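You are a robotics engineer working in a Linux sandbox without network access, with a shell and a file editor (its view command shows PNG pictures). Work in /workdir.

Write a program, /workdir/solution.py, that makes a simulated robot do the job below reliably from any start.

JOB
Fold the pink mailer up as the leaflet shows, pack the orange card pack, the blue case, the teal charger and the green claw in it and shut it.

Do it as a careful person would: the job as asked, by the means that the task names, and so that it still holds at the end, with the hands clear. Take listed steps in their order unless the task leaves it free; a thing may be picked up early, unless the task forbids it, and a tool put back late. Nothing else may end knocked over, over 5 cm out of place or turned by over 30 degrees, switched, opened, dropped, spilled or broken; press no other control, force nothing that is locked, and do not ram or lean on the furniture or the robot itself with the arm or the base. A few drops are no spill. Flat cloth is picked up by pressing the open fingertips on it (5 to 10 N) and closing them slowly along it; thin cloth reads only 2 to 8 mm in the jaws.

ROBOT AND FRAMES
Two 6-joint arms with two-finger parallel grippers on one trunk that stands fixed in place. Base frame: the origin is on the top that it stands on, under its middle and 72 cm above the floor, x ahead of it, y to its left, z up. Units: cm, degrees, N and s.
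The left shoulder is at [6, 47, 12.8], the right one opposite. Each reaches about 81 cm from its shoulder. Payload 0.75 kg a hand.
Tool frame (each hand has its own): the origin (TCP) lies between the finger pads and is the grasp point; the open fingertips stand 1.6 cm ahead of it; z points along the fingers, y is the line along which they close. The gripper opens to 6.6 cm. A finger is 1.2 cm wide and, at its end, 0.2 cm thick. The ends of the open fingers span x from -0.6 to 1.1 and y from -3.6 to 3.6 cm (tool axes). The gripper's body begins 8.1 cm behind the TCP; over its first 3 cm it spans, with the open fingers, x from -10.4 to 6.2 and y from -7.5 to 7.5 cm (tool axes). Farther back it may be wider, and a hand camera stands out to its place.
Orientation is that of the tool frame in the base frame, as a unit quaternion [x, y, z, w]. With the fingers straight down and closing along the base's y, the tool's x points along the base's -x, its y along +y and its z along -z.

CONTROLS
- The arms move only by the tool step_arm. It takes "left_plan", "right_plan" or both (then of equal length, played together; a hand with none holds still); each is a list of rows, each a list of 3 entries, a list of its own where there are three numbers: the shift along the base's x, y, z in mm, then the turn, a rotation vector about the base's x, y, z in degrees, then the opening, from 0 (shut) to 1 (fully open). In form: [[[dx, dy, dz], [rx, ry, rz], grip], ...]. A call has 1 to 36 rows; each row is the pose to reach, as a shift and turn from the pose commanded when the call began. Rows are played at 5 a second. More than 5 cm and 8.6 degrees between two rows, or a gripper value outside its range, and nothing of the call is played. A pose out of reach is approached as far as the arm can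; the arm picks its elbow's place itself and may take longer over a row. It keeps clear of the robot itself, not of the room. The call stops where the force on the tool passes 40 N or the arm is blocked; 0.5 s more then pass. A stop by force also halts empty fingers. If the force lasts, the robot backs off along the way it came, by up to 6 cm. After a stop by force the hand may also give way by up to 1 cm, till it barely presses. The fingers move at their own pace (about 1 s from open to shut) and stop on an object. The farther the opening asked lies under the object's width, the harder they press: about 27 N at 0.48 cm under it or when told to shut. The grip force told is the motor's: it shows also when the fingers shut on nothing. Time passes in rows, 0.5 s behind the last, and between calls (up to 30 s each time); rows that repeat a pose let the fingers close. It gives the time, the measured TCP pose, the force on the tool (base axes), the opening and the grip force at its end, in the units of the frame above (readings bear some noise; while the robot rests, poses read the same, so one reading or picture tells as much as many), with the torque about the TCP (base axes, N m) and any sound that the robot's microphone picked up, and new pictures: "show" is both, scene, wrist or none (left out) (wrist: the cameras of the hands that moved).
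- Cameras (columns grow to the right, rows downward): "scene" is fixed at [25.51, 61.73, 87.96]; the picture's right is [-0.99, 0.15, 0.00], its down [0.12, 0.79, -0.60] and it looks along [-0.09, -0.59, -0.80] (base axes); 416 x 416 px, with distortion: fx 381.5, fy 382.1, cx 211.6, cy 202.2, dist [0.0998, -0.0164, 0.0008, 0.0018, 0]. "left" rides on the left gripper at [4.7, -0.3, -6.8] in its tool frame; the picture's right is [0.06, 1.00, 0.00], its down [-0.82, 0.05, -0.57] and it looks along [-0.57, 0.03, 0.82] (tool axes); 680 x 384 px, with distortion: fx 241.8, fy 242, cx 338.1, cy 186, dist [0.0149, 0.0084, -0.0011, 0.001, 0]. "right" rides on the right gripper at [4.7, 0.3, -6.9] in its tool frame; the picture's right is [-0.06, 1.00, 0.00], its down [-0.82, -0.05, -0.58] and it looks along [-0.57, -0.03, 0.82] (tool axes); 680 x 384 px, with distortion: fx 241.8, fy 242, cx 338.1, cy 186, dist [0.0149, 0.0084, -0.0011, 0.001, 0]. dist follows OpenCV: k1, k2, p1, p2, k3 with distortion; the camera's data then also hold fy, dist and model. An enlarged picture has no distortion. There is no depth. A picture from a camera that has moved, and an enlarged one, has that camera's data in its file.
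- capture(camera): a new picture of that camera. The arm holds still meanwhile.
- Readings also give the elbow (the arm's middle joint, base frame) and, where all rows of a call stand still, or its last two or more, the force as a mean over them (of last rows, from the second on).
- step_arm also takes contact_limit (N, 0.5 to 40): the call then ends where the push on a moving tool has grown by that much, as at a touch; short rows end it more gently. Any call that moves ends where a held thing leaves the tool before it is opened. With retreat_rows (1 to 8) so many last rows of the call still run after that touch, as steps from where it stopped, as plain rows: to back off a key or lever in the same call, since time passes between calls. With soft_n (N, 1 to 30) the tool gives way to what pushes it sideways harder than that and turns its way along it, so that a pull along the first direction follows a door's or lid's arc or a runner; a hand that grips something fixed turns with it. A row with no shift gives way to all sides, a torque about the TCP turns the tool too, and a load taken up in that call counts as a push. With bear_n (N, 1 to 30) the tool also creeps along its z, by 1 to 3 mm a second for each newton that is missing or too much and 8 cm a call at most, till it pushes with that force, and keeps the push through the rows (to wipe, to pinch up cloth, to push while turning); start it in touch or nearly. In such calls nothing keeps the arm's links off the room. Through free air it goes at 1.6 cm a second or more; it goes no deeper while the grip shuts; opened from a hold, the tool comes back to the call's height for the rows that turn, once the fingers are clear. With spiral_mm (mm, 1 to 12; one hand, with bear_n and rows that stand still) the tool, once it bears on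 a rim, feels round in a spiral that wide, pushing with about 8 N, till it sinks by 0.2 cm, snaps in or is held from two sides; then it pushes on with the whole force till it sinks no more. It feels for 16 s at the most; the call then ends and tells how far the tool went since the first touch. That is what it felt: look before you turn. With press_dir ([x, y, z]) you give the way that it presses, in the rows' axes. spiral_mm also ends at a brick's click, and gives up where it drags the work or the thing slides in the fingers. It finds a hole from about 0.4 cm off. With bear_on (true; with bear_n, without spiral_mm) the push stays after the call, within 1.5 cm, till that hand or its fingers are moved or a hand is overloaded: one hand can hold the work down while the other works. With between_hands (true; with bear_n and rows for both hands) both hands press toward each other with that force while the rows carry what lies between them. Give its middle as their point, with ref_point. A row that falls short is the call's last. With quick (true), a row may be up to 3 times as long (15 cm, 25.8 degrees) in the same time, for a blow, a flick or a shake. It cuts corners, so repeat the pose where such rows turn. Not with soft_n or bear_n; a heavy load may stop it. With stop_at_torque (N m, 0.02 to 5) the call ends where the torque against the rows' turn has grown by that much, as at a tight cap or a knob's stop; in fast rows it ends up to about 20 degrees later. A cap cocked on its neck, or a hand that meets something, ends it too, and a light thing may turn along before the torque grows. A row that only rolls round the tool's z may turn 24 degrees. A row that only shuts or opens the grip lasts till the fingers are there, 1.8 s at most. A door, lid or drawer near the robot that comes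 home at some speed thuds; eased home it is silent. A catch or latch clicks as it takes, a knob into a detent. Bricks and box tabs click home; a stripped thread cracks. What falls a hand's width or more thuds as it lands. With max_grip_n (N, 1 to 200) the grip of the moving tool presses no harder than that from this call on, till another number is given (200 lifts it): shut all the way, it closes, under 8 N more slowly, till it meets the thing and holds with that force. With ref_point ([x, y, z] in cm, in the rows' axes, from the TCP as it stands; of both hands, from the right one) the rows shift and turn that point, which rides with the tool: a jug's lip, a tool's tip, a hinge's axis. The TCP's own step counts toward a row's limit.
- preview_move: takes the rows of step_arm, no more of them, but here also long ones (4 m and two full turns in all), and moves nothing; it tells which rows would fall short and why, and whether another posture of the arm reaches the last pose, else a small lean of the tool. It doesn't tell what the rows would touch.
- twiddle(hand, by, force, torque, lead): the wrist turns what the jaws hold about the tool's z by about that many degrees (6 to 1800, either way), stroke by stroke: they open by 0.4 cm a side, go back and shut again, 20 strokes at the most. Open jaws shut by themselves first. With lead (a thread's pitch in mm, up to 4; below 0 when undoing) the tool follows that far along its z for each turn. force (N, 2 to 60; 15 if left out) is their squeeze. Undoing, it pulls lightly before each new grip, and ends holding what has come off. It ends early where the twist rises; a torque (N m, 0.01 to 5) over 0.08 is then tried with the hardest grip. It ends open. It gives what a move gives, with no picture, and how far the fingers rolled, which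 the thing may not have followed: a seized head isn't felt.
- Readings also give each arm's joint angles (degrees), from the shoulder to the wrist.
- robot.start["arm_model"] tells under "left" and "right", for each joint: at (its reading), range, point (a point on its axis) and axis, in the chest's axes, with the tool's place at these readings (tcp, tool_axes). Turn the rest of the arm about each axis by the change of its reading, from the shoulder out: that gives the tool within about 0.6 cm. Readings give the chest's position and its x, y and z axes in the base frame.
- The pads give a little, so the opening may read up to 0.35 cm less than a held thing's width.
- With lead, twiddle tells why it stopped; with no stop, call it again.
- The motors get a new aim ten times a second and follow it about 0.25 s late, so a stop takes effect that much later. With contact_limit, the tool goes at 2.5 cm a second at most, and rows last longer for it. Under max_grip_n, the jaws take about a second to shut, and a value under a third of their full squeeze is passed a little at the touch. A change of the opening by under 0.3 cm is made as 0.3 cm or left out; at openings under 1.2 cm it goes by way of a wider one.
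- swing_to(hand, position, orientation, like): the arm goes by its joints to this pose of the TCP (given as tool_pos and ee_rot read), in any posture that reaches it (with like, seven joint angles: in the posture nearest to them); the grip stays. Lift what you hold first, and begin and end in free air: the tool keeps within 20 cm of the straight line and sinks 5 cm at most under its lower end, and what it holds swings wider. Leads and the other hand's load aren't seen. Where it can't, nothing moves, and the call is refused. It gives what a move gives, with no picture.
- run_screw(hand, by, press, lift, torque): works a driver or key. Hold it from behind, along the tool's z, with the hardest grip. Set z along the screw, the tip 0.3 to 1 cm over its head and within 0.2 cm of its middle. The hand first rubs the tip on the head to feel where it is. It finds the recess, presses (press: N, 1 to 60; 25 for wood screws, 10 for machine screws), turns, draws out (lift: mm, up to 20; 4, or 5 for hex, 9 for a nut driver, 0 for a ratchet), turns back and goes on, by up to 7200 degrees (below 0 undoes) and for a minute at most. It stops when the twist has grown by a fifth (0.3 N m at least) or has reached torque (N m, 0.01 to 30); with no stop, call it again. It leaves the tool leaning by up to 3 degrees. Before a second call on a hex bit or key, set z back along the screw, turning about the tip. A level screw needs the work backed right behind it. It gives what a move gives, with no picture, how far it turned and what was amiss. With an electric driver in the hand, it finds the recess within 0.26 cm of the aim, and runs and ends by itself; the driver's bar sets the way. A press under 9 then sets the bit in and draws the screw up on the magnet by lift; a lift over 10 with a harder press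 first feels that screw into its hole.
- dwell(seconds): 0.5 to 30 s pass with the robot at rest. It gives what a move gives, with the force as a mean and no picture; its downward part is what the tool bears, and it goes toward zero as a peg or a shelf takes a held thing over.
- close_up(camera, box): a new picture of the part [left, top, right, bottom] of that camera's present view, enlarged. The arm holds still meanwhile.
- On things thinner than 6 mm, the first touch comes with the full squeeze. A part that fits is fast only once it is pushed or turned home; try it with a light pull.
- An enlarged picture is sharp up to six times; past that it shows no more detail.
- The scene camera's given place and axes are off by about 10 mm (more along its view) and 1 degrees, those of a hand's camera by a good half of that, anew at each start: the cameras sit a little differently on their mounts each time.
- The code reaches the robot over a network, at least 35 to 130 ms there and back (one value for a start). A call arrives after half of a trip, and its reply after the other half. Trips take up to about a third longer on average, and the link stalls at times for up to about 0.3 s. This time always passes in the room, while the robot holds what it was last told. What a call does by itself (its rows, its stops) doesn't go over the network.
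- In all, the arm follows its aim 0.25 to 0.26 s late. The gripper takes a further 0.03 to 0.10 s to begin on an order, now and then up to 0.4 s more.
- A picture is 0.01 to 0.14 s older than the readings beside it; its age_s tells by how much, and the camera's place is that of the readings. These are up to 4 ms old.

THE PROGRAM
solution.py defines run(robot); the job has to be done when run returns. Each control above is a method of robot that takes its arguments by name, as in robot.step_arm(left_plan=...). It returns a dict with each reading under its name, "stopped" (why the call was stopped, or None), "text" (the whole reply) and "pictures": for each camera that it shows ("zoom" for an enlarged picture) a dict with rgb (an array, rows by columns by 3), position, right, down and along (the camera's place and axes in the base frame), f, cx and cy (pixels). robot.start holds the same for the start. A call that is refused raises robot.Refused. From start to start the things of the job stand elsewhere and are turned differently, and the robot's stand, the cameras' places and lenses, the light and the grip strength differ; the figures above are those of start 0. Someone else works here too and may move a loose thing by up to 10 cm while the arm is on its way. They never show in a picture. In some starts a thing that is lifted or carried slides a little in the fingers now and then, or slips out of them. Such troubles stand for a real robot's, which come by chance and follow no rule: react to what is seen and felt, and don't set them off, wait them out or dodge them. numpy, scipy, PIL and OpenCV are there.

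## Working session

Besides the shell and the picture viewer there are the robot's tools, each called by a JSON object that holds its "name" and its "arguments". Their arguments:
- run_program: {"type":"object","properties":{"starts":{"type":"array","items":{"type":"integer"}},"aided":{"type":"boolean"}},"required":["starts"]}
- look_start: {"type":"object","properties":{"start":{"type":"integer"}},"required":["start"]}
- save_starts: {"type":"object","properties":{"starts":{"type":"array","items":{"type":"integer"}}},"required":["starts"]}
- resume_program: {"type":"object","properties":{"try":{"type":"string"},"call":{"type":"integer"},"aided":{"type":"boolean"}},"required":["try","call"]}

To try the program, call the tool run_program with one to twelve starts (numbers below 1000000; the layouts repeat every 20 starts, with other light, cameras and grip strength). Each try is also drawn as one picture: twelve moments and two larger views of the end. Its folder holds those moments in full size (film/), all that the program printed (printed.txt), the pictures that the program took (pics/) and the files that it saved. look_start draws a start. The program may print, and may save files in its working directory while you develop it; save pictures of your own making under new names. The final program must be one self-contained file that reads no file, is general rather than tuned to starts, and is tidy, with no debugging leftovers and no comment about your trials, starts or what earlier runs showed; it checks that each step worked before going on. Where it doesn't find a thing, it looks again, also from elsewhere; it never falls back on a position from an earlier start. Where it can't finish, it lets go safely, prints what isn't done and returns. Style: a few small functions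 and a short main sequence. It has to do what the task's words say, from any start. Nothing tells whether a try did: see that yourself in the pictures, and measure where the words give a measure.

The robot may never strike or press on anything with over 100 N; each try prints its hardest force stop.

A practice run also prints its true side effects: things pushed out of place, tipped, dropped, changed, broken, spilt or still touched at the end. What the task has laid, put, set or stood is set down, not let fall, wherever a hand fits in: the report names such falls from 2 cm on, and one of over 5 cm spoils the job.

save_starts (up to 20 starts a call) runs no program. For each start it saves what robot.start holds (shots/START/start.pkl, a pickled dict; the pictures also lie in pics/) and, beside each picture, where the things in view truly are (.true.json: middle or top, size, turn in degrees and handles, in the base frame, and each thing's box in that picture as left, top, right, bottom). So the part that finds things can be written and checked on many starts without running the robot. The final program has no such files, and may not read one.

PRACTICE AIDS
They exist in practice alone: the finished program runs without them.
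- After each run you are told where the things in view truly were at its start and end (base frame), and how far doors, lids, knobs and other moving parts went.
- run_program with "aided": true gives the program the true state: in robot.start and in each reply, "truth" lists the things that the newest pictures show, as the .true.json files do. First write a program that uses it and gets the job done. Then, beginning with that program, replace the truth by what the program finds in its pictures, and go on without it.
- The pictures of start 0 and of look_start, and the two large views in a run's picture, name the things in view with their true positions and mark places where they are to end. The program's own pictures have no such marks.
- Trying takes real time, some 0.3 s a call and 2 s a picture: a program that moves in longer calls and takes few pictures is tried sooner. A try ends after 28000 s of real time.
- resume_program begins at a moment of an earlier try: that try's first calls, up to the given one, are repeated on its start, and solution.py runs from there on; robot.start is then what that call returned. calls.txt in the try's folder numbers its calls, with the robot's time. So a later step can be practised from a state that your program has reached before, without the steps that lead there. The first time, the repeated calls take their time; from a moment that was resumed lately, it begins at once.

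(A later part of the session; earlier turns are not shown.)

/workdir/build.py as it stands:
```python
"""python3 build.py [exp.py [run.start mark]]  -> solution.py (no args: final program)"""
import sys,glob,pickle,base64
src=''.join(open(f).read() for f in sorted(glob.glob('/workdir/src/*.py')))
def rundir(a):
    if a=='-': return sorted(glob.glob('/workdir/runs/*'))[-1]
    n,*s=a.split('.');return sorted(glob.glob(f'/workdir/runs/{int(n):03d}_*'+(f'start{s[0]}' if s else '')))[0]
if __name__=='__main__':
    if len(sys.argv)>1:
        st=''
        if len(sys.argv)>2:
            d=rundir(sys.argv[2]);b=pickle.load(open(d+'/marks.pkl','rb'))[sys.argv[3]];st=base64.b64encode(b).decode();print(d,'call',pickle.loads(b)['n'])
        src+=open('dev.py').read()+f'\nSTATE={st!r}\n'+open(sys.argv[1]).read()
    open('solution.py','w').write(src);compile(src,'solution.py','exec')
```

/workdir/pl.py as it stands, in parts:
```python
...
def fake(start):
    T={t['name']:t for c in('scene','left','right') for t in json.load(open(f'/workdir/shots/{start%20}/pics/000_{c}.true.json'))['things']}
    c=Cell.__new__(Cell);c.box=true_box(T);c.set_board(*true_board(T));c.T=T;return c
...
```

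```bash
cd /workdir && cat src/h_job.py
```

```text
# ---------------------------------------------------------------- the job

def see_to(cell, step, is_done, act, tries=8):
    """Act until the step is seen to be done; after a mishap, let go and look first."""
    before, cell.setbacks = cell.setbacks, []
    while not (done := is_done()) and len(cell.setbacks) < tries:
        try:
            act()
        except Failed as failure:
            print(f'{step}: {failure}')
            cell.arms.back_off()
            look(cell)
        cell.setbacks.append(place_of(cell.box))
    cell.setbacks = before
    if not done:
        raise Failed(f'{step} did not work')


def go_through(cell, step, work):
    """For work that leaves nothing to see: it is done once it has run to its end without a mishap."""
    done = []
    see_to(cell, step, lambda: done, lambda: done.append(perform(cell, work)))


def fold(cell, make_work, name, least):
    see_to(cell, f'folding the {name}', lambda: cell.box[name] > least, lambda: perform(cell, make_work(cell.box, name, len(cell.setbacks))))


def easier_first(cell, make_work):
    """The two sides, beginning with the one whose work is easier from where the mailer lies."""
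    return sorted(SIDE, key=lambda side: difficulty(cell, make_work(side)))


def fold_walls(cell):
    """The back wall is turned up by an ear, so its ears are creased while it still lies flat."""
    fold(cell, pry_up, 'front', 16)
    fold(cell, fold_flap, 'front', 83)
    for side in easier_first(cell, lambda side: pry_up(cell.box, 'back ear' + SIDE[side], 0)):
        fold(cell, pry_up, 'back ear' + SIDE[side], 16)
        fold(cell, fold_flap, 'back ear' + SIDE[side], 80)
    fold(cell, raise_back, 'back', 22)
    for side in easier_first(cell, lambda side: fold_front_ear(cell.box, 'front ear' + SIDE[side], 0)):
        fold(cell, fold_front_ear, 'front ear' + SIDE[side], 78)


def lock_side(cell, side):
    """Each of its two tabs clicks as it goes home."""
    def act():
        fold(cell, lift_side, 'outer' + SIDE[side], 10)
        perform(cell, lock_again(side) if is_rolled(cell.box, side) else roll_side(cell.box, side))

    clicks = cell.arms.clicks + 2
    try:
        see_to(cell, 'locking a side', lambda: cell.arms.clicks >= clicks, act)
    except Failed:
        if not is_rolled(cell.box, side):
            raise
        print('A side stays rolled, but its tabs were not heard to click.')
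    cell.locked += ['front'] + [name + SIDE[side] for name in ('outer', 'top', 'inner', 'front ear', 'back ear')]
    cell.box.update(dict.fromkeys(cell.locked, 90), front=88.5)
    go_through(cell, 'pressing a side home', press_rim(side))


def pack_and_make_room(cell, name):
    see_to(cell, f'packing the {name}', lambda: name in cell.packed, lambda: pack(cell, name))
    if THINGS[name].spread:
        go_through(cell, 'making room', making_room(*THINGS[name].spread))


def close_mailer(cell):
    for side in easier_first(cell, lambda side: fold_wing(cell.box, 'wing' + SIDE[side], 0)):
        fold(cell, fold_wing, 'wing' + SIDE[side], 84)
    fold(cell, fold_tuck, 'tuck', 45)
    see_to(cell, 'shutting the lid', lambda: cell.box['back'] + cell.box['lid'] > 179 - 2 * min(len(cell.setbacks), 3),
           lambda: perform(cell, shut_lid(cell.box)))


def run(robot):
    cell, to_do = Cell(robot), ['fold the mailer', *(f'pack the {name}' for name in THINGS), 'shut the mailer']
    try:
        survey(cell)
        fold_walls(cell)
        for side in easier_first(cell, lambda side: roll_side(cell.box | {'outer' + SIDE[side]: 15}, side)):
            lock_side(cell, side)
        to_do.pop(0)
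        for name in THINGS:
            pack_and_make_room(cell, name)
            to_do.pop(0)
        close_mailer(cell)
    except Failed as failure:
        print(f'Stopped: {failure}. Not done: {", ".join(to_do)}.')
        cell.arms.back_off()
    for hand in HANDS:
        with suppress(Failed):
            cell.park(hand)
```

```bash
cd /workdir && ps aux | grep -c "fake.py"; cat fk.sh; sleep 60; cat fk1.txt; cat src/f_fold.py
```

```text
3
#!/bin/bash
export OMP_NUM_THREADS=1 OPENBLAS_NUM_THREADS=1
printf '%s\n' "$@" | xargs -P2 -n1 python3 /workdir/fake.py 2>&1 | grep -v ^Stopped | sort -n


# ---------------------------------------------------------------- the folds

END = {name: END_X if 'inner' in name else float((panel.outline @ panel.outward[:2]).max()) for name, panel in PANELS.items()}
SETTING_TIME = 9        # seconds for which a crease is held; it then springs back to about 0.6 of that angle
CREASE_TORQUE = .9      # N cm for each cm of crease
OVERFOLD = 150         # leaves a crease square
TIPPED = 13             # tipped over its back edge by this much, the mailer has its sides off the table
ROLLS = 0, -90, 90

# Flaps that have to be pried off the table: where along the crease, how hard the finger butts them,
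# spots in line with that push at which the blank is held, and more spots for the fold.
Flap = namedtuple('Flap', 'offset push spots more_spots')
FLAPS = {'front': Flap(2.5, 12, [(2.5, -1), (2.5, 2)], [(-3, 2), (7, 2)]),
         **{'back ear' + n: Flap(9.2, 10, [(2 * s, 9.2), (-3 * s, 9.2)], [(-5 * s, 1), (-5 * s, 17)]) for s, n in SIDE.items()}}


class Crease:
    """Polar coordinates round a panel's crease, at an offset along it. Angle 0 is the panel unfolded."""

    def __init__(self, shape, name, offset=0):
        panel = PANELS[name]
        R, shift = frame_of(shape, panel.parent)
        axis = abs(np.cross(panel.outward, Z))
        self.out, self.up = R @ panel.outward, R @ Z
        self.point = R @ (panel.crease + offset * axis) + shift
        self.length = END[name] - panel.crease @ panel.outward
        self.torque = CREASE_TORQUE * np.ptp(panel.outline @ axis[:2])
        self.edge = self.at(self.length, shape[name])

    def way(self, angle):
        return cos(angle) * self.out + sin(angle) * self.up

    def at(self, radius, angle):
        """A point on the outside of the panel."""
        return self.point + radius * self.way(angle) + CARD / 2 * self.way(angle - 90)

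    def polar(self, point):
        out, up = (point - self.point) @ self.out, (point - self.point) @ self.up
        return np.hypot(out, up), np.degrees(np.arctan2(up, out))

    def resistance(self, radius, angle):
        return self.torque / radius * self.way(angle + 90)

    def tool(self, angle, flip, swing=0):
        """Axes of a hand that comes from this angle; the finger `flip` is ahead of the other as the panel folds."""
        y, z = flip * self.way(angle + 90), -self.way(angle)
        return turn(swing * self.up) @ np.transpose([np.cross(y, z), y, z])


def side_of(name):
    return 1 if name.endswith('+') else -1


def finger(which, point, R, gap=OPEN, **how):
    """The pose that puts the end of one finger (1 or -1 along the tool's y) at the point."""
    return Pose(point - which * R[:, 1] * gap / 2, R, gap, **how)


def arc(*corners):
    """Small steps from one (radius, angle) to the next."""
    return [point for a, b in zip(corners, corners[1:]) for point in np.linspace(a, b, 2 + int(abs(a[1] - b[1]) / 14))[1:]]


def feel_for_table(arms, hand, path):
    """Go down to the path's second pose in small steps till the finger meets the table, and follow the path at that height."""
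    arms.follow(hand, path[:1])
    for height in np.arange(.3, -.4, -.15):
        before = arms.pose(hand).tip[2]
        arms.follow(hand, [Pose(path[1].tip + height * Z, *path[1][1:3], step=CREEP)])
        if (sunk := before - arms.pose(hand).tip[2]) < .06:
            break
    arms.follow(hand, [pose._replace(tip=pose.tip + np.clip(height + .05 - sunk, -.15, .25) * Z) for pose in path[1:]])


def pry_up(box, flap, attempt):
    """The lower finger butts the flat flap and lifts it by friction. It stays ajar, so the second time the finger goes under."""
    offset, push, spots, _ = FLAPS[flap]
    crease, paths, push = Crease(shaped(box, {flap: 0}), flap, offset), [], push + 1.5 * min(attempt, 3)
    edge, out, length = crease.edge, crease.out, crease.length
    for flip, steep in product(FLIPS, (42, 49, 56)):
        R = crease.tool(steep, flip)
        corner = .18 * cos(steep) * Z

        def butt(depth, force):
            return ([finger(-flip, edge + 1.6 * out + 3 * Z, R), finger(-flip, edge + .7 * out + .7 * Z, R)]
                    + [finger(-flip, edge + corner + ahead * out, R, force=-down * Z - inward * out, step=CREEP)
                       for ahead, down, inward in ((.5, 4, 0), (-.15, 4, 4), (-depth, 4, force), (-depth, 1, force), (-depth, 1, force))])

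        path = butt(.15, push)
        path += [finger(-flip, crease.at(length - .15, a) + corner, R, step=.25,
                        force=crease.resistance(6, a) * min(1, a / 14) - push * crease.way(a)) for a in (4, 14, 28, 26, 26, 26)]
        path += [finger(-flip, crease.at(length + 1, 26), R)] + butt(.8, 5)
        paths.append(path + raising(crease, length - 1.2, -flip, R))
    return Work(paths, presses(*spots, brace=3.5 * out), [{flap: 30}, {flap: 60}], {flap: 23},
                drawbacks=[0, .05, .5] * 2, stroke=feel_for_table)        # a steep finger tends to slip off


def raising(crease, radius, which, R):
    """Poses in which a finger that is under a flap turns it half up and leaves it."""
    return ([finger(which, crease.at(r, a) + .1 * Z, R, force=crease.resistance(r, a)) for r, a in arc((radius, 0), (radius, 100 / radius), (radius, 58))]
            + [finger(which, crease.at(crease.length + 2.5, 58 - 150 / crease.length), R)])


def tip_and_lift(arms, hand, path):
    """The hand that holds the front wall tips the mailer over its back edge while the other's finger goes under the side."""
    down = arms.aimed(OTHER[hand])
    backward = down.R[:, 1] * np.sign(down.R[:, 1] @ (path[0].tip - down.tip))
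    edge, tipping = (down.tip + 2 * WALL_Y * backward) * [1, 1, 0], turn(TIPPED * np.cross(Z, backward))
    level = down._replace(force=0 * Z, step=SLOW)
    arms.follow(OTHER[hand], [level, level._replace(tip=edge + tipping @ (down.tip - edge), R=tipping @ down.R)])
    arms.follow(hand, path[:2])
    arms.follow(OTHER[hand], [level, down])
    arms.follow(hand, path[2:])


def lift_side(box, name, attempt):
    crease, paths = Crease(shaped(box), name, -4), []
    crease.length = END_X - OUTER_X
    for flip, steep in product(FLIPS, (42, 49, 56)):
        R = crease.tool(steep, flip)
        path = [finger(-flip, crease.at(crease.length + out, 0) + up * Z, R, step=SLOW) for out, up in ((2, 4), (1.2, .5), (-1.4, .5))]
        paths.append(path + raising(crease, crease.length - 1.9, -flip, R))
    return Work(paths, [bearing_down(hold, 9) for hold in holding_front(box, (-3, 3), 90)],
                [{'tipped': TIPPED}, {name: 30}, {name: 60}], {name: 17}, drawbacks=[0, .05, .2] * 2, stroke=tip_and_lift)


def entry(crease, edge, overlap, R):
    """Poses that bring the shut fingers in behind a free edge, and the radius and angle at which they end."""
    radius, angle = crease.polar(edge)
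    angle = max(angle - 200 / radius, 35 / radius)
    return [Pose(crease.at(radius + beyond, angle), R, 0) for beyond in (4, -overlap)], (radius - overlap, angle)


def fold_flap(box, flap, attempt):
    """Push a lifted flap over from behind."""
    offset, _, spots, more_spots = FLAPS[flap]
    crease, paths, overfold = Crease(shaped(box), flap, offset), [], OVERFOLD - 2 * (flap == 'front') + 2 * attempt
    for roll, swing in product(ROLLS, (0, -25, 25, -50, 50)):
        def tool(angle):
            return pointing(bearing_of(-crease.out) + swing, np.interp(angle, [100, 130], [38, 25]) + abs(swing) / 5, roll)

        path, start = entry(crease, crease.edge, crease.length - 5, tool(0))
        path += [Pose(crease.at(r, a), tool(a), 0, crease.resistance(r, a)) for r, a in arc(start, (5, 128))]
        path += [Pose(crease.at(5, overfold), tool(overfold), 0, 6 * crease.resistance(5, overfold), CREEP, SETTING_TIME)]
        paths.append(path + [Pose(crease.at(r, a), tool(a), 0) for r, a in ((5, 120), (5.5, 85), (9, 55))])
    splayed = {'front ear' + n: -18 for n in SIDE.values() if flap == 'front'}
    return Work(paths, presses(spots[1], *more_spots), [{flap: angle} for angle in (45, 90, 120, overfold)], {flap: 89} | splayed)


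def pulling_up(box, side, angle, leans, force):
    """Paths on which a hand takes a back ear and turns the back wall up by it, bearing down with this force."""
    paths = []
    for lean, flip in product(leans, FLIPS):
        def grip(wall):
            shape = shaped(box, {'back': wall, 'back ear' + SIDE[side]: 90})
            return pinch(shape, 'back ear' + SIDE[side], (14 * side, 9.8), side * (angle - lean), flip)

        paths.append(grip(box['back']) + [grip(wall)[-1]._replace(force=-force * Z, step=SLOW) for wall in np.linspace(box['back'], angle, 6)])
    return paths


def raise_back(box, name, attempt):
    """The higher the wall comes to rest, the less the lid's weight can tip the mailer."""
    paths, drawbacks = [], []
    for side, angle in product(SIDE, (90, 80)):
        for path in pulling_up(box, side, angle, (12, 25, 40, 55), 5):
            half = path[-4]._replace(force=0 * Z)
            paths.append(path + [path[-1]._replace(pause=SETTING_TIME), half, half._replace(gap=4), Pose(half.tip - 6 * half.R[:, 2], half.R, 4)])
            drawbacks.append((90 - angle) / 25)
    return Work(paths, presses((-6, -1), (6, -1)), [{name: angle} for angle in range(10, 91, 16)], {name: HALF_UP}, drawbacks=drawbacks)


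def bearing_down(path, force=HOLD_FORCE):
    return path + [path[-1]._replace(force=-force * Z)]


def holding_back(box, side):
    """The wall is kept just short of upright, or a side that is rolled would land on it."""
    return pulling_up(box, side, 87.5, (15, 28, 40), 10)


def sweeps(crease, start, overfold, tilts):
    """Paths on which the shut fingers sweep a panel round its upright crease."""
    paths, radius = [], crease.length - 1.4
    for tilt, roll in product(tilts, ROLLS):
        def pose(r, angle, **how):
            R = pointing(bearing_of(-crease.way(np.clip(angle - 40, -25, 40))), tilt, roll)
            return Pose(crease.at(r, angle) + .3 * crease.way(angle - 90), R, 0, **how)

        path = [pose(radius + 4.5, start - 28), pose(radius, start - 28)]
        path += [pose(r, a, force=crease.resistance(r, a)) for r, a in arc((radius, start - 28), (radius, overfold - 12))]
        path += [pose(radius, overfold, force=6 * crease.way(overfold + 90), step=SLOW, pause=SETTING_TIME)]
        paths.append(path + [pose(radius, 115), pose(radius, 80), pose(radius + 3, 45)])
    return paths


def holding_front(box, offsets, angle):
    """Holds on the front wall that bring it to this angle."""
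    return [pinch(shaped(box), 'front', (x, -10.3), slant, flip) + pinch(shaped(box, {'front': angle}), 'front', (x, -10.3), slant, flip)[-1:]
            for x, slant, flip in product(offsets, (0, -20, 20, -40, 40), FLIPS)]


def fold_front_ear(box, name, attempt):
    side, overfold = side_of(name), OVERFOLD - 3 + 3 * attempt
    crease = Crease(shaped(box, {'front': 89}), name, -9.6)
    return Work(sweeps(crease, box[name], overfold, (25, 42)), [bearing_down(hold) for hold in holding_front(box, [-5.5 * side], 90)],
                [{name: angle} for angle in (45, 90, 120, overfold)], {name: 89})


def locking(side, R):
    """The poses in which a rolled side is squeezed and left."""
    return [Pose(np.array([EAR_X * side, -1, z]), R, gap, step=SLOW) for z, gap in ((1.9, 0), (10, 2.4))]


def roll_and_lock(arms, hand, path):
    """After the roll, squeeze the side flat and bear down on it till its tabs click into their slots."""
    def here(force=0, **how):
        return [foot._replace(tip=np.r_[foot.tip[:2], arms.pose(hand).tip[2]], force=force * Z, **how)] * 5

    (*roll, foot, away), clicks = path, arms.clicks + 2
    arms.follow(hand, roll)
    for squeeze in 200, 200, 10, 200:
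        arms.follow(hand, here(2, squeeze=squeeze))
        if arms.pose(hand).gap > 2.3:
            raise Failed('the inner wall has caught on something')
        push = 11
        for ease in squeeze, squeeze, squeeze, 8, 5:
            if arms.clicks < clicks and arms.pose(hand).gap < 1.1 and arms.pose(hand).tip[2] > 1:
                arms.follow(hand, here(-push, squeeze=ease))
                push += min(5, 31 - np.linalg.norm(arms.reading[hand + '_wrist_force']))
        arms.follow(hand, here()[:1] + here(gap=2.4) + [foot._replace(gap=2.4)])
        if arms.clicks >= clicks:
            break
    arms.follow(hand, [away])


def roll_side(box, side):
    """The leading finger stands the side up and rolls its inner wall over the ears while the other comes to lie outside the outer wall.
    It begins close to the wall's top, so that the outer of the two creases there gives way first."""
    outer, top, inner = (name + SIDE[side] for name in ('outer', 'top', 'inner'))
    shape, paths, bend = shaped(box), [], box[top] + box[inner]
    foot, head = Crease(shape, outer, -1), Crease(shaped(box, {outer: 91}), top, -1)
    for flip, lean in product(FLIPS, (0, 12, 24)):
        def pose(angle):
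            slant, radius = np.interp(angle, [90, 150, 165, 180], [-38, 6, 6, 0]), np.interp(angle, [25, 55, 100, 150, 180], [1.6, 2.2, 2.2, 4.8, 4.3])
            point = head.at(radius, angle) + head.length * head.way(min(angle, 90))
            gap = ((point - head.point) @ head.up + np.interp(angle, [60, 120], [1.4, CARD])) / cos(slant)
            return finger(flip, point, turn(-side * lean * head.up) @ head.tool(slant, flip), min(gap, OPEN),
                          force=head.resistance(radius + 1, angle) * (angle < 150), step=SLOW)

        if bend < 50:
            path, start = entry(foot, Crease(shape, inner, -1).edge, 1.7, pose(0).R)
            path += [Pose(foot.at(r, a), pose(0).R, 0) for r, a in arc(start, foot.polar(head.at(2.4, bend)))]
        else:       # it has been rolled and has sprung open
            way = [(10, box[outer] - 6), *arc((8, box[outer] - 10), (5.5, box[outer] - 10), (5.5, 91))]
            path = [finger(-flip, foot.at(r, a), pose(0).R, 4.5) for r, a in way]
        path += [pose(angle) for angle in np.r_[np.arange(min(bend + 10, 90), 175, 10), 180]]
        paths.append(path + locking(side, path[-1].R))
    stages = [{outer: 60}, {outer: 90}, {outer: 90, top: 50}] + [{outer: 90, top: 90, inner: angle} for angle in (0, 45, 90)]
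    if is_rolled(box, -side):
        return Work(paths, presses((-3 * side, 0), (-5.5 * side, 0)), stages, stages[-1], stroke=roll_and_lock)
    return Work(paths, holding_back(box, -side), stages, stages[-1], {'back': 89}, stroke=roll_and_lock)


def is_rolled(box, side):
    return box['outer' + SIDE[side]] > 80 and box['top' + SIDE[side]] + box['inner' + SIDE[side]] > 140


def lock_again(side):
    """For a side that is rolled, but whose tabs are not home."""
    paths = [locking(side, pointing(90, tilt, roll)) for tilt, roll in product((12, 24, 36), (0, 180))]
    return Work([[Pose(path[0].tip - away * path[0].R[:, 2], path[0].R, 4) for away in (9, 0)] + path for path in paths],
                result={'outer' + SIDE[side]: 90}, stroke=roll_and_lock)


def press_rim(side):
    """Press a side's tabs right home. The fingertips lie across the rim, so that they neither slip off it nor get into a crease."""
    rim, paths = np.array([10.3 * side, -2, 6.6]), []
    for bearing, tilt, roll in product(range(0, 360, 45), (8, 24), range(0, 360, 90)):
        if abs((R := pointing(bearing, tilt, roll))[0, 0]) > .6:
            paths.append([Pose(rim + up * Z, R, 0, -force * Z, SLOW) for up, force in [(5, 0), (0, 0), (0, 4), (0, 8), *[(0, 12)] * 4, (0, 0), (5, 0)]])
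    return Work(paths)


def fold_wing(box, name, attempt):
    side, overfold = side_of(name), OVERFOLD + 2 * attempt
    holds = [bearing_down(pinch(shaped(box), 'tuck', (x * side, 28), slant * side, flip), 4)
             for x, slant in [(7, 0), (7, 20), (7, 40)] + [(3, 0), (3, -25)] * (attempt > 0) for flip in FLIPS]
    return Work(sweeps(Crease(shaped(box), name, 21), box[name], overfold, (42, 58, 74)), holds,
                [{name: angle} for angle in (45, 90, 120, overfold)], {name: 90})


def backstops(box):
    """Holds with the open fingers behind the back wall."""
    spot = Crease(shaped(box), 'back').at(5, box['back'])
    return [[Pose(spot + (away + .6 * cos(tilt)) * Y, pointing(-90, tilt, roll), OPEN, step=SLOW) for away in (3, 0)]
            for tilt, roll in product((35, 48, 60), (0, 180))]


def fold_tuck(box, name, attempt):
    """Take the tuck and turn it. It is left well short of square: its spring will keep the lid shut."""
    paths, overfold = [], 108
    for slant, flip in product((0, -20, 20), FLIPS):
        def grip(angle):
            return pinch(shaped(box, {'tuck': angle}), 'tuck', (0, 28.3), slant, flip)

        path = grip(box['tuck']) + [grip(angle)[-1] for angle in np.linspace(box['tuck'], overfold, 8)]
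        path += [path[-1]._replace(pause=SETTING_TIME)] + [grip(share * overfold)[-1] for share in (.85, .7, .57)]
        paths.append(path + grip(.57 * overfold)[1::-1])
    return Work(paths, backstops(box), [{name: 50}, {name: overfold}], {name: 60})


def shut_lid(box):
    """One finger bends the tuck in and steers it behind the front wall; then the other presses the lid down."""
    def stage(rise, tuck):
        return {'lid': 180 - box['back'] - rise, 'tuck': tuck}

    def spots(rise, tuck):
        crease = Crease(shaped(box, stage(rise, tuck)), 'tuck')
        return crease.at(3.7, tuck), crease.at(-3, 0)

    rise, paths = 180 - box['back'] - box['lid'], []
    corners = [(min(rise, r), tuck) for r, tuck in ((rise, box['tuck']), (61, 88), (44, 112), (30, 111), (19, 106))]
    way = [step for a, b in zip(corners, corners[1:]) for step in np.linspace(a, b, 4)[:-1]] + corners[-1:]
    for flip, lean in product(FLIPS, (0, -20, 20)):
        def steer(on_tuck, on_lid):
            _, ahead, up = on_lid - on_tuck
            R = pointing(90, max(0, np.degrees(np.arctan2(up, ahead))), 90 * flip) @ turn(lean * Y)
            return finger(-flip, on_tuck, R, np.hypot(ahead, up), force=3 * unit([0, WALL_Y, WALL_Y] - on_lid), step=SLOW)

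        path = [steer(*spots(*step)) for step in way if rise > 20]
        R = pointing(90, 10, 90 * flip) @ turn(lean * Y)
        path += [finger(flip, spots(min(r, rise), 90)[1], R, force=-3 * Z, step=SLOW) for r in (18, 12, 6, 0)]
        path += [finger(flip, spots(-1.5, 90)[1], R, force=-9 * Z, pause=SETTING_TIME), finger(flip, spots(0, 90)[1] + 6 * Z, R, step=SLOW)]
        paths.append([Pose(path[0].tip + 3 * Z, *path[0][1:3]), path[0]._replace(force=0 * Z)] + path[1:])
    return Work(paths, backstops(box), [stage(*step) for step in way[::2]] + [stage(0, 85)], stage(0, 89))
```

```bash
cd /workdir && sed -i "s/fold(cell, raise_back, 'back', 22)/fold(cell, raise_back, 'back', 28)/" src/h_job.py && sleep 100; cat fk1.txt; ps aux | grep "fake.py" | head
```

```text
19 (13 -28 59) fr:[15 -18 129][18 -25 94]r0.5 fr:[16 -23 94]r0.4 be+:[24 -25 54]l0.1 be+:[18 -9 154]r0.1 be-:[18 -11 154]r0.2 be-:[24 -15 154]r0.0 ba:[30 -11 214]r2.0 fe-:[18 -11 134]r0.0 fe+:[44 1 234]r0.1 laso: o-:[28 -15 144]r0.4[30 -13 224]l0.2l0.5[16 -17 224]l0.0l0.5l1.1[18 -15 184]l0.3r1.2 pashr:r0.0 laso: o+:r0.7[44 1 234]r2.1 pashr:r0.0 ocpr:[18 -13 234]l0.5 bcl:[18 -11 144]l0.0 mra:[18 -15 144]r0.0 tce:[16 -9 154]l0.1 mra:[16 -15 154]r0.0 gcr:[18 -9 154]l0.0 w+:[18 -15 64]l0.6 w-:[10 -11 234]<no place on the table >[17 -22 269][18 -21 274]l0.4 tu:[30 -17 404]r0.2 li:r0.0 | 764 calls 2393 s, cpu 192
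agent    12284  0.0  0.0   4320  2672 ?        S    22:47   0:00 grep fake.py
```

```bash
cd /workdir && cat src/e_plan.py
```

```text
# ---------------------------------------------------------------- one hand holds, the other works

class Work(NamedTuple):
    paths: list                         # any one of them does the work; like the holds, they are in the mailer's frame
    holds: list = []                    # short paths, one of which the other hand takes first
    stages: list = []                   # the creases' angles on the way
    result: dict = {}                   # those that the work should leave
    held: dict = {}                     # those that the hold brings about
    hands: tuple = HANDS
    drawbacks: list = 0                 # added to the cost of each path
    spared: np.ndarray = POLE[1:]       # balls in the base frame that the lid has to keep off
    stroke: Callable = Arms.follow


Plan = namedtuple('Plan', 'cost way worker path hold')
Drag = namedtuple('Drag', 'count strain hold balls')

HOLD_FORCE, DRAG_FORCE = 12, 5


def place_of(box):
    return np.array([box['x'], box['y'], box['yaw']])


def at_place(place, pose):
    """A pose of the mailer's frame in the base frame, for one place of the mailer or many."""
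    R = turn(place[..., 2:] * Z)
    return pose._replace(tip=R @ pose.tip + place * [1, 1, 0], R=R @ pose.R, force=R @ pose.force)


def on_box(cell, path):
    return [at_place(place_of(cell.box), pose) for pose in path]


def shaped(box, changes=()):
    """The mailer in its own frame, with some creases at other angles."""
    return {**box, 'x': 0, 'y': 0, 'yaw': 0, 'tipped': 0, **dict(changes)}


def raised(*shapes):
    """Balls for the card that is off the table."""
    card = np.unique(np.vstack([box_balls(shape) for shape in shapes]).round(1), axis=0)
    return np.vstack([card[card[:, 2] > .6], [0, 0, -9, 0]])


def presses(*spots, brace=0 * Z):
    """Holds with the shut fingers on card that lies on the table, braced sideways with this force."""
    holds = []
    for (x, y), tilt, bearing, roll in product(spots, (10, 28, 44), range(0, 360, 30), (0, 90, -90)):
        tip, R = np.array([x, y, CARD + (.2 if roll else .6) * sin(tilt)]), pointing(bearing, tilt, roll)
        holds.append([Pose(tip + 7 * Z, R, 0), Pose(tip + .6 * Z, R, 0), Pose(tip, R, 0, step=SLOW), Pose(tip, R, 0, -.7 * HOLD_FORCE * Z),
                      Pose(tip, R, 0, brace - HOLD_FORCE * Z)])
    return holds


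def pinch(shape, name, spot, slant, flip):
    """A hold on a panel at a spot of the blank. At slant 0 the hand comes over the edge that faces the crease."""
    R, shift = frame_of(shape, name)
    y, z = flip * Z, -turn(slant * Z) @ PANELS[name].outward
    tip, R = R @ [*spot, CARD / 2] + shift, R @ np.transpose([np.cross(y, z), y, z])
    return [Pose(tip - 5 * R[:, 2], R, 4), Pose(tip, R, 4), Pose(tip, R, 0), Pose(tip, R, 0), Pose(tip, R, 0)]


def clear_places(cell, places, shapes, spared=POLE[1:]):
    """How much room the mailer has at each place, from the things around it and from falling off the table."""
    def least(chart, points):
        points = np.unique(np.vstack([np.round(points * [.7, .7, 0]) / .7, 0 * Z]), axis=0)
        return in_parts(lambda part: sample(chart, (points @ turn(part[:, 2:] * Z).swapaxes(1, 2) + part[:, None] - grid[0, 0])[..., :2]).min(1), places)

    def away(things):
        return distance(np.dstack([grid, grid[..., 2]]), things * [1, 1, 0, 1])

    grid = table_grid((-40, -80), (80, 80), 1.)
    outline = np.vstack([placed(frames(shape), EDGE[RIM], EDGE_PANEL[RIM]) for shape in shapes])
    weights = np.array([placed(frames(shape), FACE, FACE_PANEL).mean(0) for shape in shapes])
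    card, stands, others = raised(*shapes)[:, :3], np.vstack([POLE, *BASES.values()]), cell.furniture[len(ROUND_POLE):]
    return np.min([least(away(others[others[:, 2] < 4]), outline) + .5,
                   least(away(stands[stands[:, 2] < 4]), card[card[:, 2] < 10]) + 1,        # flat card passes under the robot's feet
                   least(away(stands[stands[:, 2] > 9]), card),
                   least(away(spared), card[card[:, 2] > 7]) + 1,
                   least(cell.inland(grid), np.c_[PANELS['floor'].outline, np.zeros(4)]) + 4,
                   least(cell.inland(grid), weights) - 3.5], 0)


class Ways:
    """The places of the mailer on a grid through its present one (which comes first), and the shortest free way to slide it to each."""
    STEP, SIZE, CORNER = np.array([2, 2, 10]), (22, 40, 36), np.array([0, -40, -180])
    MOVES = np.array(list(product((-1, 0, 1), repeat=3)))
    STRIDES = np.linalg.norm(MOVES * [2, 2, 3], axis=1) + 1e3 * ~MOVES.any(1)

    def __init__(self, cell):
        self.start = place_of(cell.box)
        self.places = (self.start - self.CORNER + np.argwhere(np.ones(self.SIZE)) * self.STEP) % (self.STEP * self.SIZE) + self.CORNER
        room = clear_places(cell, self.places, [shaped(cell.box)])
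        free = (room > np.minimum(1, room[0] - .6 + .1 * self.remoteness(self.start))) & (self.places - self.CORNER >= [2, 2, 0]).all(1)
        free &= cell.box['lid'] < 45
        self.stuck = free & has_handle(cell.box)        # where no hand gets at the front wall
        for hold, hand in product(handles(cell.box) * has_handle(cell.box), HANDS):
            self.stuck[self.stuck] = ~holdable(cell, hand, hold, self.places[self.stuck], 1)[0]
        toll = np.where(free, np.maximum(0, 3 - room) ** 2 + 60 * self.stuck, np.inf).reshape(self.SIZE)
        self.length = np.full(self.SIZE, np.inf)
        self.length[0, 0, 0] = 0
        for _ in range(50):
            self.length = np.minimum(self.length, toll + grey_erosion(self.length, structure=-self.STRIDES.reshape(3, 3, 3), mode='wrap'))

    def remoteness(self, place):
        return np.linalg.norm(((self.places - place + 180) % 360 - 180) * [1, 1, .3], axis=1)

    def to(self, index):
        trail = [np.array(np.unravel_index(index, self.SIZE))]
        while (trail[0] % self.SIZE).any():
            near = trail[0] + self.MOVES
            trail.insert(0, near[(self.length[tuple((near % self.SIZE).T)] + self.STRIDES).argmin()])
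        shares = np.linspace(0, len(trail) - 1, max(2 * len(trail) - 1, 9 * (index > 0)))
        way = np.transpose([np.interp(shares, range(len(trail)), part) for part in (trail - trail[0]).T]) * self.STEP + self.start
        return gaussian_filter1d(np.pad(way, ((4, 4), (0, 0)), 'reflect', reflect_type='odd'), 2, axis=0, truncate=2)[4:-4]


def awkwardness(q):
    return np.maximum(0, 1 - leeway(q) / 25) ** 2 + np.maximum(0, abs(q[..., 3]) - 1.4) ** 2 + 2 * np.maximum(0, abs(q[..., 2] - 1.7) - .6)


def strain(cell, hand, poses, places):
    """For each place of the mailer, how awkward the poses are for this arm; infinite where it cannot take them."""
    cost, left, before = np.zeros(len(places)), np.arange(len(places)), None
    for pose in poses:
        there = at_place(places[left], pose)
        q = joints_for(hand, there.tip, there.R)
        fine = (leeway(q) > 2) & ((pose.force[2] > -1.9 or pose.tip[2] > 3) | (cell.inland(there.tip) > 3.5))
        if before is not None:
            fine &= abs(q - before).max(1) < 2
        cost[left] = np.where(fine, np.maximum(cost[left], awkwardness(q) + .04 * max(0, -pose.force[2]) * (1 + pose.R[2, 2])), np.inf)
        left, before = left[fine], q[fine]
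    return cost


def ends(path):
    return path[:1] + path[-1:]


def swept(path):
    return np.array([hand_balls(*pose[:3]) for pose in path])


def arms_room(cell, place, worker, path, hold, card):
    """How far both arms keep off the room, each other and (behind the hands) the mailer."""
    card = np.c_[card[:, :3] @ turn(place[2] * Z).T + place * [1, 1, 0], card[:, 3]]
    arms = []
    for hand, poses in [(worker, path[::2] + path[-1:])] + [(OTHER[worker], ends(hold))] * bool(hold):
        poses = [at_place(place, pose) for pose in poses]
        q = joints_for(hand, np.array([p.tip for p in poses]), np.array([p.R for p in poses]))
        balls = arm_balls(hand, q, max(p.gap for p in poses))
        yield distance(balls[:, :19], ROUND_BASE[hand]).min()
        yield distance(balls[:, 8:], np.vstack([cell.furniture, BASES[OTHER[hand]]])).min()
        yield distance(balls[:, :8], cell.furniture).min() + .7
        yield distance(balls[:, 19:], card).min()
        arms.append(balls.reshape(-1, 4))
    if hold:
        yield distance(*arms).min()


def choose(cell, work, reluctance, slack=0):
    """Where the mailer should lie for this work, and which hand takes which path and hold.
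    After a setback it tries other ways, and on a crowded table it makes do with less room."""
    def whim(count):
        return len(cell.setbacks) * random.uniform(0, .15, count)

    random = np.random.default_rng(len(cell.setbacks))
    shapes = [shaped(cell.box)] + [shaped(cell.box, work.held | stage) for stage in [{}, *work.stages]]
    card, still = raised(*shapes), box_balls(shapes[1])
    still = still[np.ptp([box_balls(shaped(shape)) for shape in shapes[1:]], axis=0).max(1) < .01]
    holds = [hold for hold in work.holds
             if (distance(swept(hold[-1:])[:, 8:], raised(shapes[-1])) if hold[0].gap else distance(swept(hold[-1:]), card)).min() > .5]
    ways = Ways(cell)
    length, room = ways.length.ravel(), clear_places(cell, ways.places, shapes, work.spared)
    room[0] += 1.2
    effort = (reluctance * (length > 0) + (.3 * (ways.places[:, 2] != ways.places[0, 2]) + .025 * length) * (.2 if has_handle(cell.box) else 1)
              + .1 * np.maximum(0, 4 - room) + sum(.3 * np.maximum(0, 1 - ways.remoteness(place) / 12) for place in cell.setbacks))
    usable = np.flatnonzero((room > 2 - slack) & (effort < np.inf) & ((ways.places[:, 0] > 7) | (length == 0)))
    scrape = [np.interp(distance(swept(path)[:, 8:], still).min(), [-.3, 1], [.5, 0], left=np.inf) for path in work.paths]
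    if work.holds:
        apart = [distance(swept([hold[-1] for hold in holds]), np.vstack(swept(path))).min(1) for path in work.paths if holds]
    else:
        holds, apart = [[]], np.full((len(work.paths), 1), 9)
    options = []
    for worker in work.hands:
        costs = np.array([effort[usable] + strain(cell, worker, path, ways.places[usable]) + cost
                          for path, cost in zip(work.paths, scrape + whim(len(scrape)) + work.drawbacks)])
        best = np.argsort(costs.min(0))[:900]
        holding = np.array([strain(cell, OTHER[worker], ends(hold), ways.places[usable[best]]) for hold in holds]) + whim((len(holds), 1))
        for path, cost, gaps in zip(work.paths, costs[:, best], apart):
            total = cost + holding + np.where(gaps > 1, .1 * np.maximum(0, 4 - gaps), np.inf)[:, None]
            options += [(total[h, p], usable[best[p]], worker, path, holds[h]) for p, h in enumerate(total.argmin(0)) if total[h, p] < np.inf]
    for cost, index, *how in sorted(options, key=lambda option: option[0])[:800]:
        if all(gap > (1.3 if index else .7) - slack / 4 for gap in arms_room(cell, ways.places[index], *how, card)):
            return Plan(cost, ways.to(index), *how)
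    if slack > 2:
        raise Failed('no place on the table suits this step')
    return choose(cell, work, reluctance, slack + .7)


def difficulty(cell, work):
    with suppress(Failed):
        return choose(cell, work, .4).cost
    return np.inf


def has_handle(box):
    return bool(box['front'] > 60)


def handles(box):
    return [bearing_down(hold, 5) for hold in holding_front(box, (-3, 3, -6, 6), box['front'] + 3)]


def holdable(cell, hand, hold, places, margin=0):
    """For each place of the mailer, whether the hand can keep this hold there, and its posture."""
    q = joints_for(hand, *(pose := at_place(places, hold[-1]))[:2])
    fine = (leeway(q) > 6 + 6 * margin) & ((cell.inland(pose.tip) > 3.5) | (hold[0].gap > 0))
    fine[fine] = leeway(joints_for(hand, *at_place(places[fine], hold[0])[:2])) > 4 * margin - 2
    if fine.any():
        balls, places = arm_balls(hand, q[fine], 0), places[fine]
        local = np.dstack([(balls[..., :3] - places[:, None] * [1, 1, 0]) @ turn(places[:, 2:] * Z), balls[..., 3]])
        fine[fine] = np.c_[distance(balls, cell.furniture) - 1.5 - margin, distance(balls[:, :19], ROUND_BASE[hand]) - margin,
                           distance(local[:, 8:], raised(shaped(cell.box))) - .6].min(1) > 0
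    return fine, q


def drag(cell, hand, holds, way):
    """The hold with which this hand takes the mailer through most places of the way."""
    options = []
    for hold in holds:
        fine, q = holdable(cell, hand, hold, way)
        effort = (awkwardness(q) * fine.cumprod()).max() + 1 + hold[-1].R[2, 2]
        options.append((fine.cumprod().sum(), effort, hold, q))
    *best, q = max(options, key=lambda option: option[0] / 2 - option[1])
    return Drag(*best, arm_balls(hand, q, 0))


def best_drag(cell, way):
    """The part of the way for the next slide, and the holds. Until the front wall gives a handle, it takes both hands to turn the blank."""
    options = []
    if has_handle(cell.box):
        groups = [handles(cell.box)]
    else:
        groups = [presses(spot) for spot in [(x, 0) for x in range(-21, 22, 7)] + [(-5, 20), (5, 20)]]
        for left, right in product(*([drag(cell, hand, holds, way) for holds in groups] for hand in HANDS)):
            apart = [distance(a, b).min() > 2 for a, b in zip(left.balls, right.balls)]
            count, span = min(left.count, right.count, np.cumprod(apart).sum()), np.linalg.norm(left.hold[0].tip - right.hold[0].tip)
            if count > 3 and span > 13 and np.ptp(way[:, 2]) > 3:
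                options.append((count / 2 - left.strain - right.strain - 30 / span, way[:count], {LEFT: left.hold, RIGHT: right.hold}))
        way = way * [1, 1, 0] + way[0] * Z
    options = options or [(one.count / 2 - one.strain - np.linalg.norm(one.hold[-1].tip) / 8, way[:one.count], {hand: one.hold})
                          for hand, holds in product(HANDS, groups) if (one := drag(cell, hand, holds, way)).count > 2]
    if not options:
        raise Failed('neither hand can slide the mailer')
    return max(options, key=lambda option: option[0])[1:]


def take_hold(cell, hand, hold):
    path = on_box(cell, hold)
    cell.travel(hand, path[0])
    cell.arms.follow(hand, path[1:])
    if hold[0].gap > hold[-1].gap and cell.arms.pose(hand).gap < .06:
        raise Failed('the fingers missed the card')


def letting_go(hold):
    first, last = ends(hold)
    away = -6 * last.R[:, 2] if first.gap else first.tip - last.tip
    return [Pose(last.tip, last.R, last.gap), Pose(last.tip, last.R, first.gap), Pose(last.tip + away, last.R, first.gap)]


def slide(cell, way):
    """Slide the mailer along a way, as far as one hold allows."""
    way, holds = best_drag(cell, way)
    cell.park(*HANDS)
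    paths = {}
    for hand, hold in holds.items():
        take_hold(cell, hand, hold)
        poses = [at_place(place, hold[-1]) for place in way]
        paths[hand] = [b if hold[0].gap else b._replace(force=b.force + DRAG_FORCE * unit(b.tip - a.tip), step=SLOW) for a, b in zip(poses, poses[1:])]
    try:
        cell.arms.move(paths)
    finally:
        tip, R, *_ = cell.arms.pose(hand)
        cell.box.update(zip(('x', 'y', 'yaw'), way[np.argmin([np.linalg.norm(p.tip - tip) + 9 * np.linalg.norm(p.R - R) for p in poses])]))
    cell.arms.move({hand: [at_place(way[-1], pose) for pose in letting_go(hold)] for hand, hold in holds.items()})
    look(cell)


def set_upright(cell):
    """Press down a side that is still flat."""
    holds = presses(*[(x * side, 1) for side in SIDE if cell.box['outer' + SIDE[side]] < cell.box['outer' + SIDE[-side]] + 7 for x in (15, 20)])
    drags = {hand: drag(cell, hand, holds, place_of(cell.box)[None]) for hand in HANDS}
    hand = max(HANDS, key=lambda hand: 9 * drags[hand].count - drags[hand].strain)
    cell.park(OTHER[hand])
    take_hold(cell, hand, drags[hand].hold + letting_go(drags[hand].hold))
    cell.box['tipped'] = 0
    look(cell)


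def arrange(cell, work):
    """Bring the mailer to a place that suits the work."""
    for reluctance in .4, .8, 1.2, 2, 3, 5, 9, 9:
        if cell.box['tipped'] > 10:
            set_upright(cell)
        elif len((plan := choose(cell, work, reluctance)).way) > 1:
            slide(cell, plan.way)
        else:
            return plan
    raise Failed('the mailer does not slide to where it is needed')


def perform(cell, work):
    plan = arrange(cell, work)
    holder, release = OTHER[plan.worker], []
    cell.park(plan.worker if plan.hold else holder)
    cell.unsure = [name for name in work.held | work.result if not name.startswith(('top', 'inner'))]
    if plan.hold:
        release = on_box(cell, letting_go(plan.hold))
        take_hold(cell, holder, plan.hold)
        cell.box.update(work.held)
    glance(cell)
    path = on_box(cell, plan.path)
    cell.travel(plan.worker, path[0])
    work.stroke(cell.arms, plan.worker, path[1:])
    cell.box.update(work.result)
    cell.arms.follow(holder, release)
    look(cell)
```

```bash
cd /workdir && cat e0.py; python3 build.py e0.py && cp -r src src_v6 && wc -l solution.py
```

```text
2088 solution.py
```

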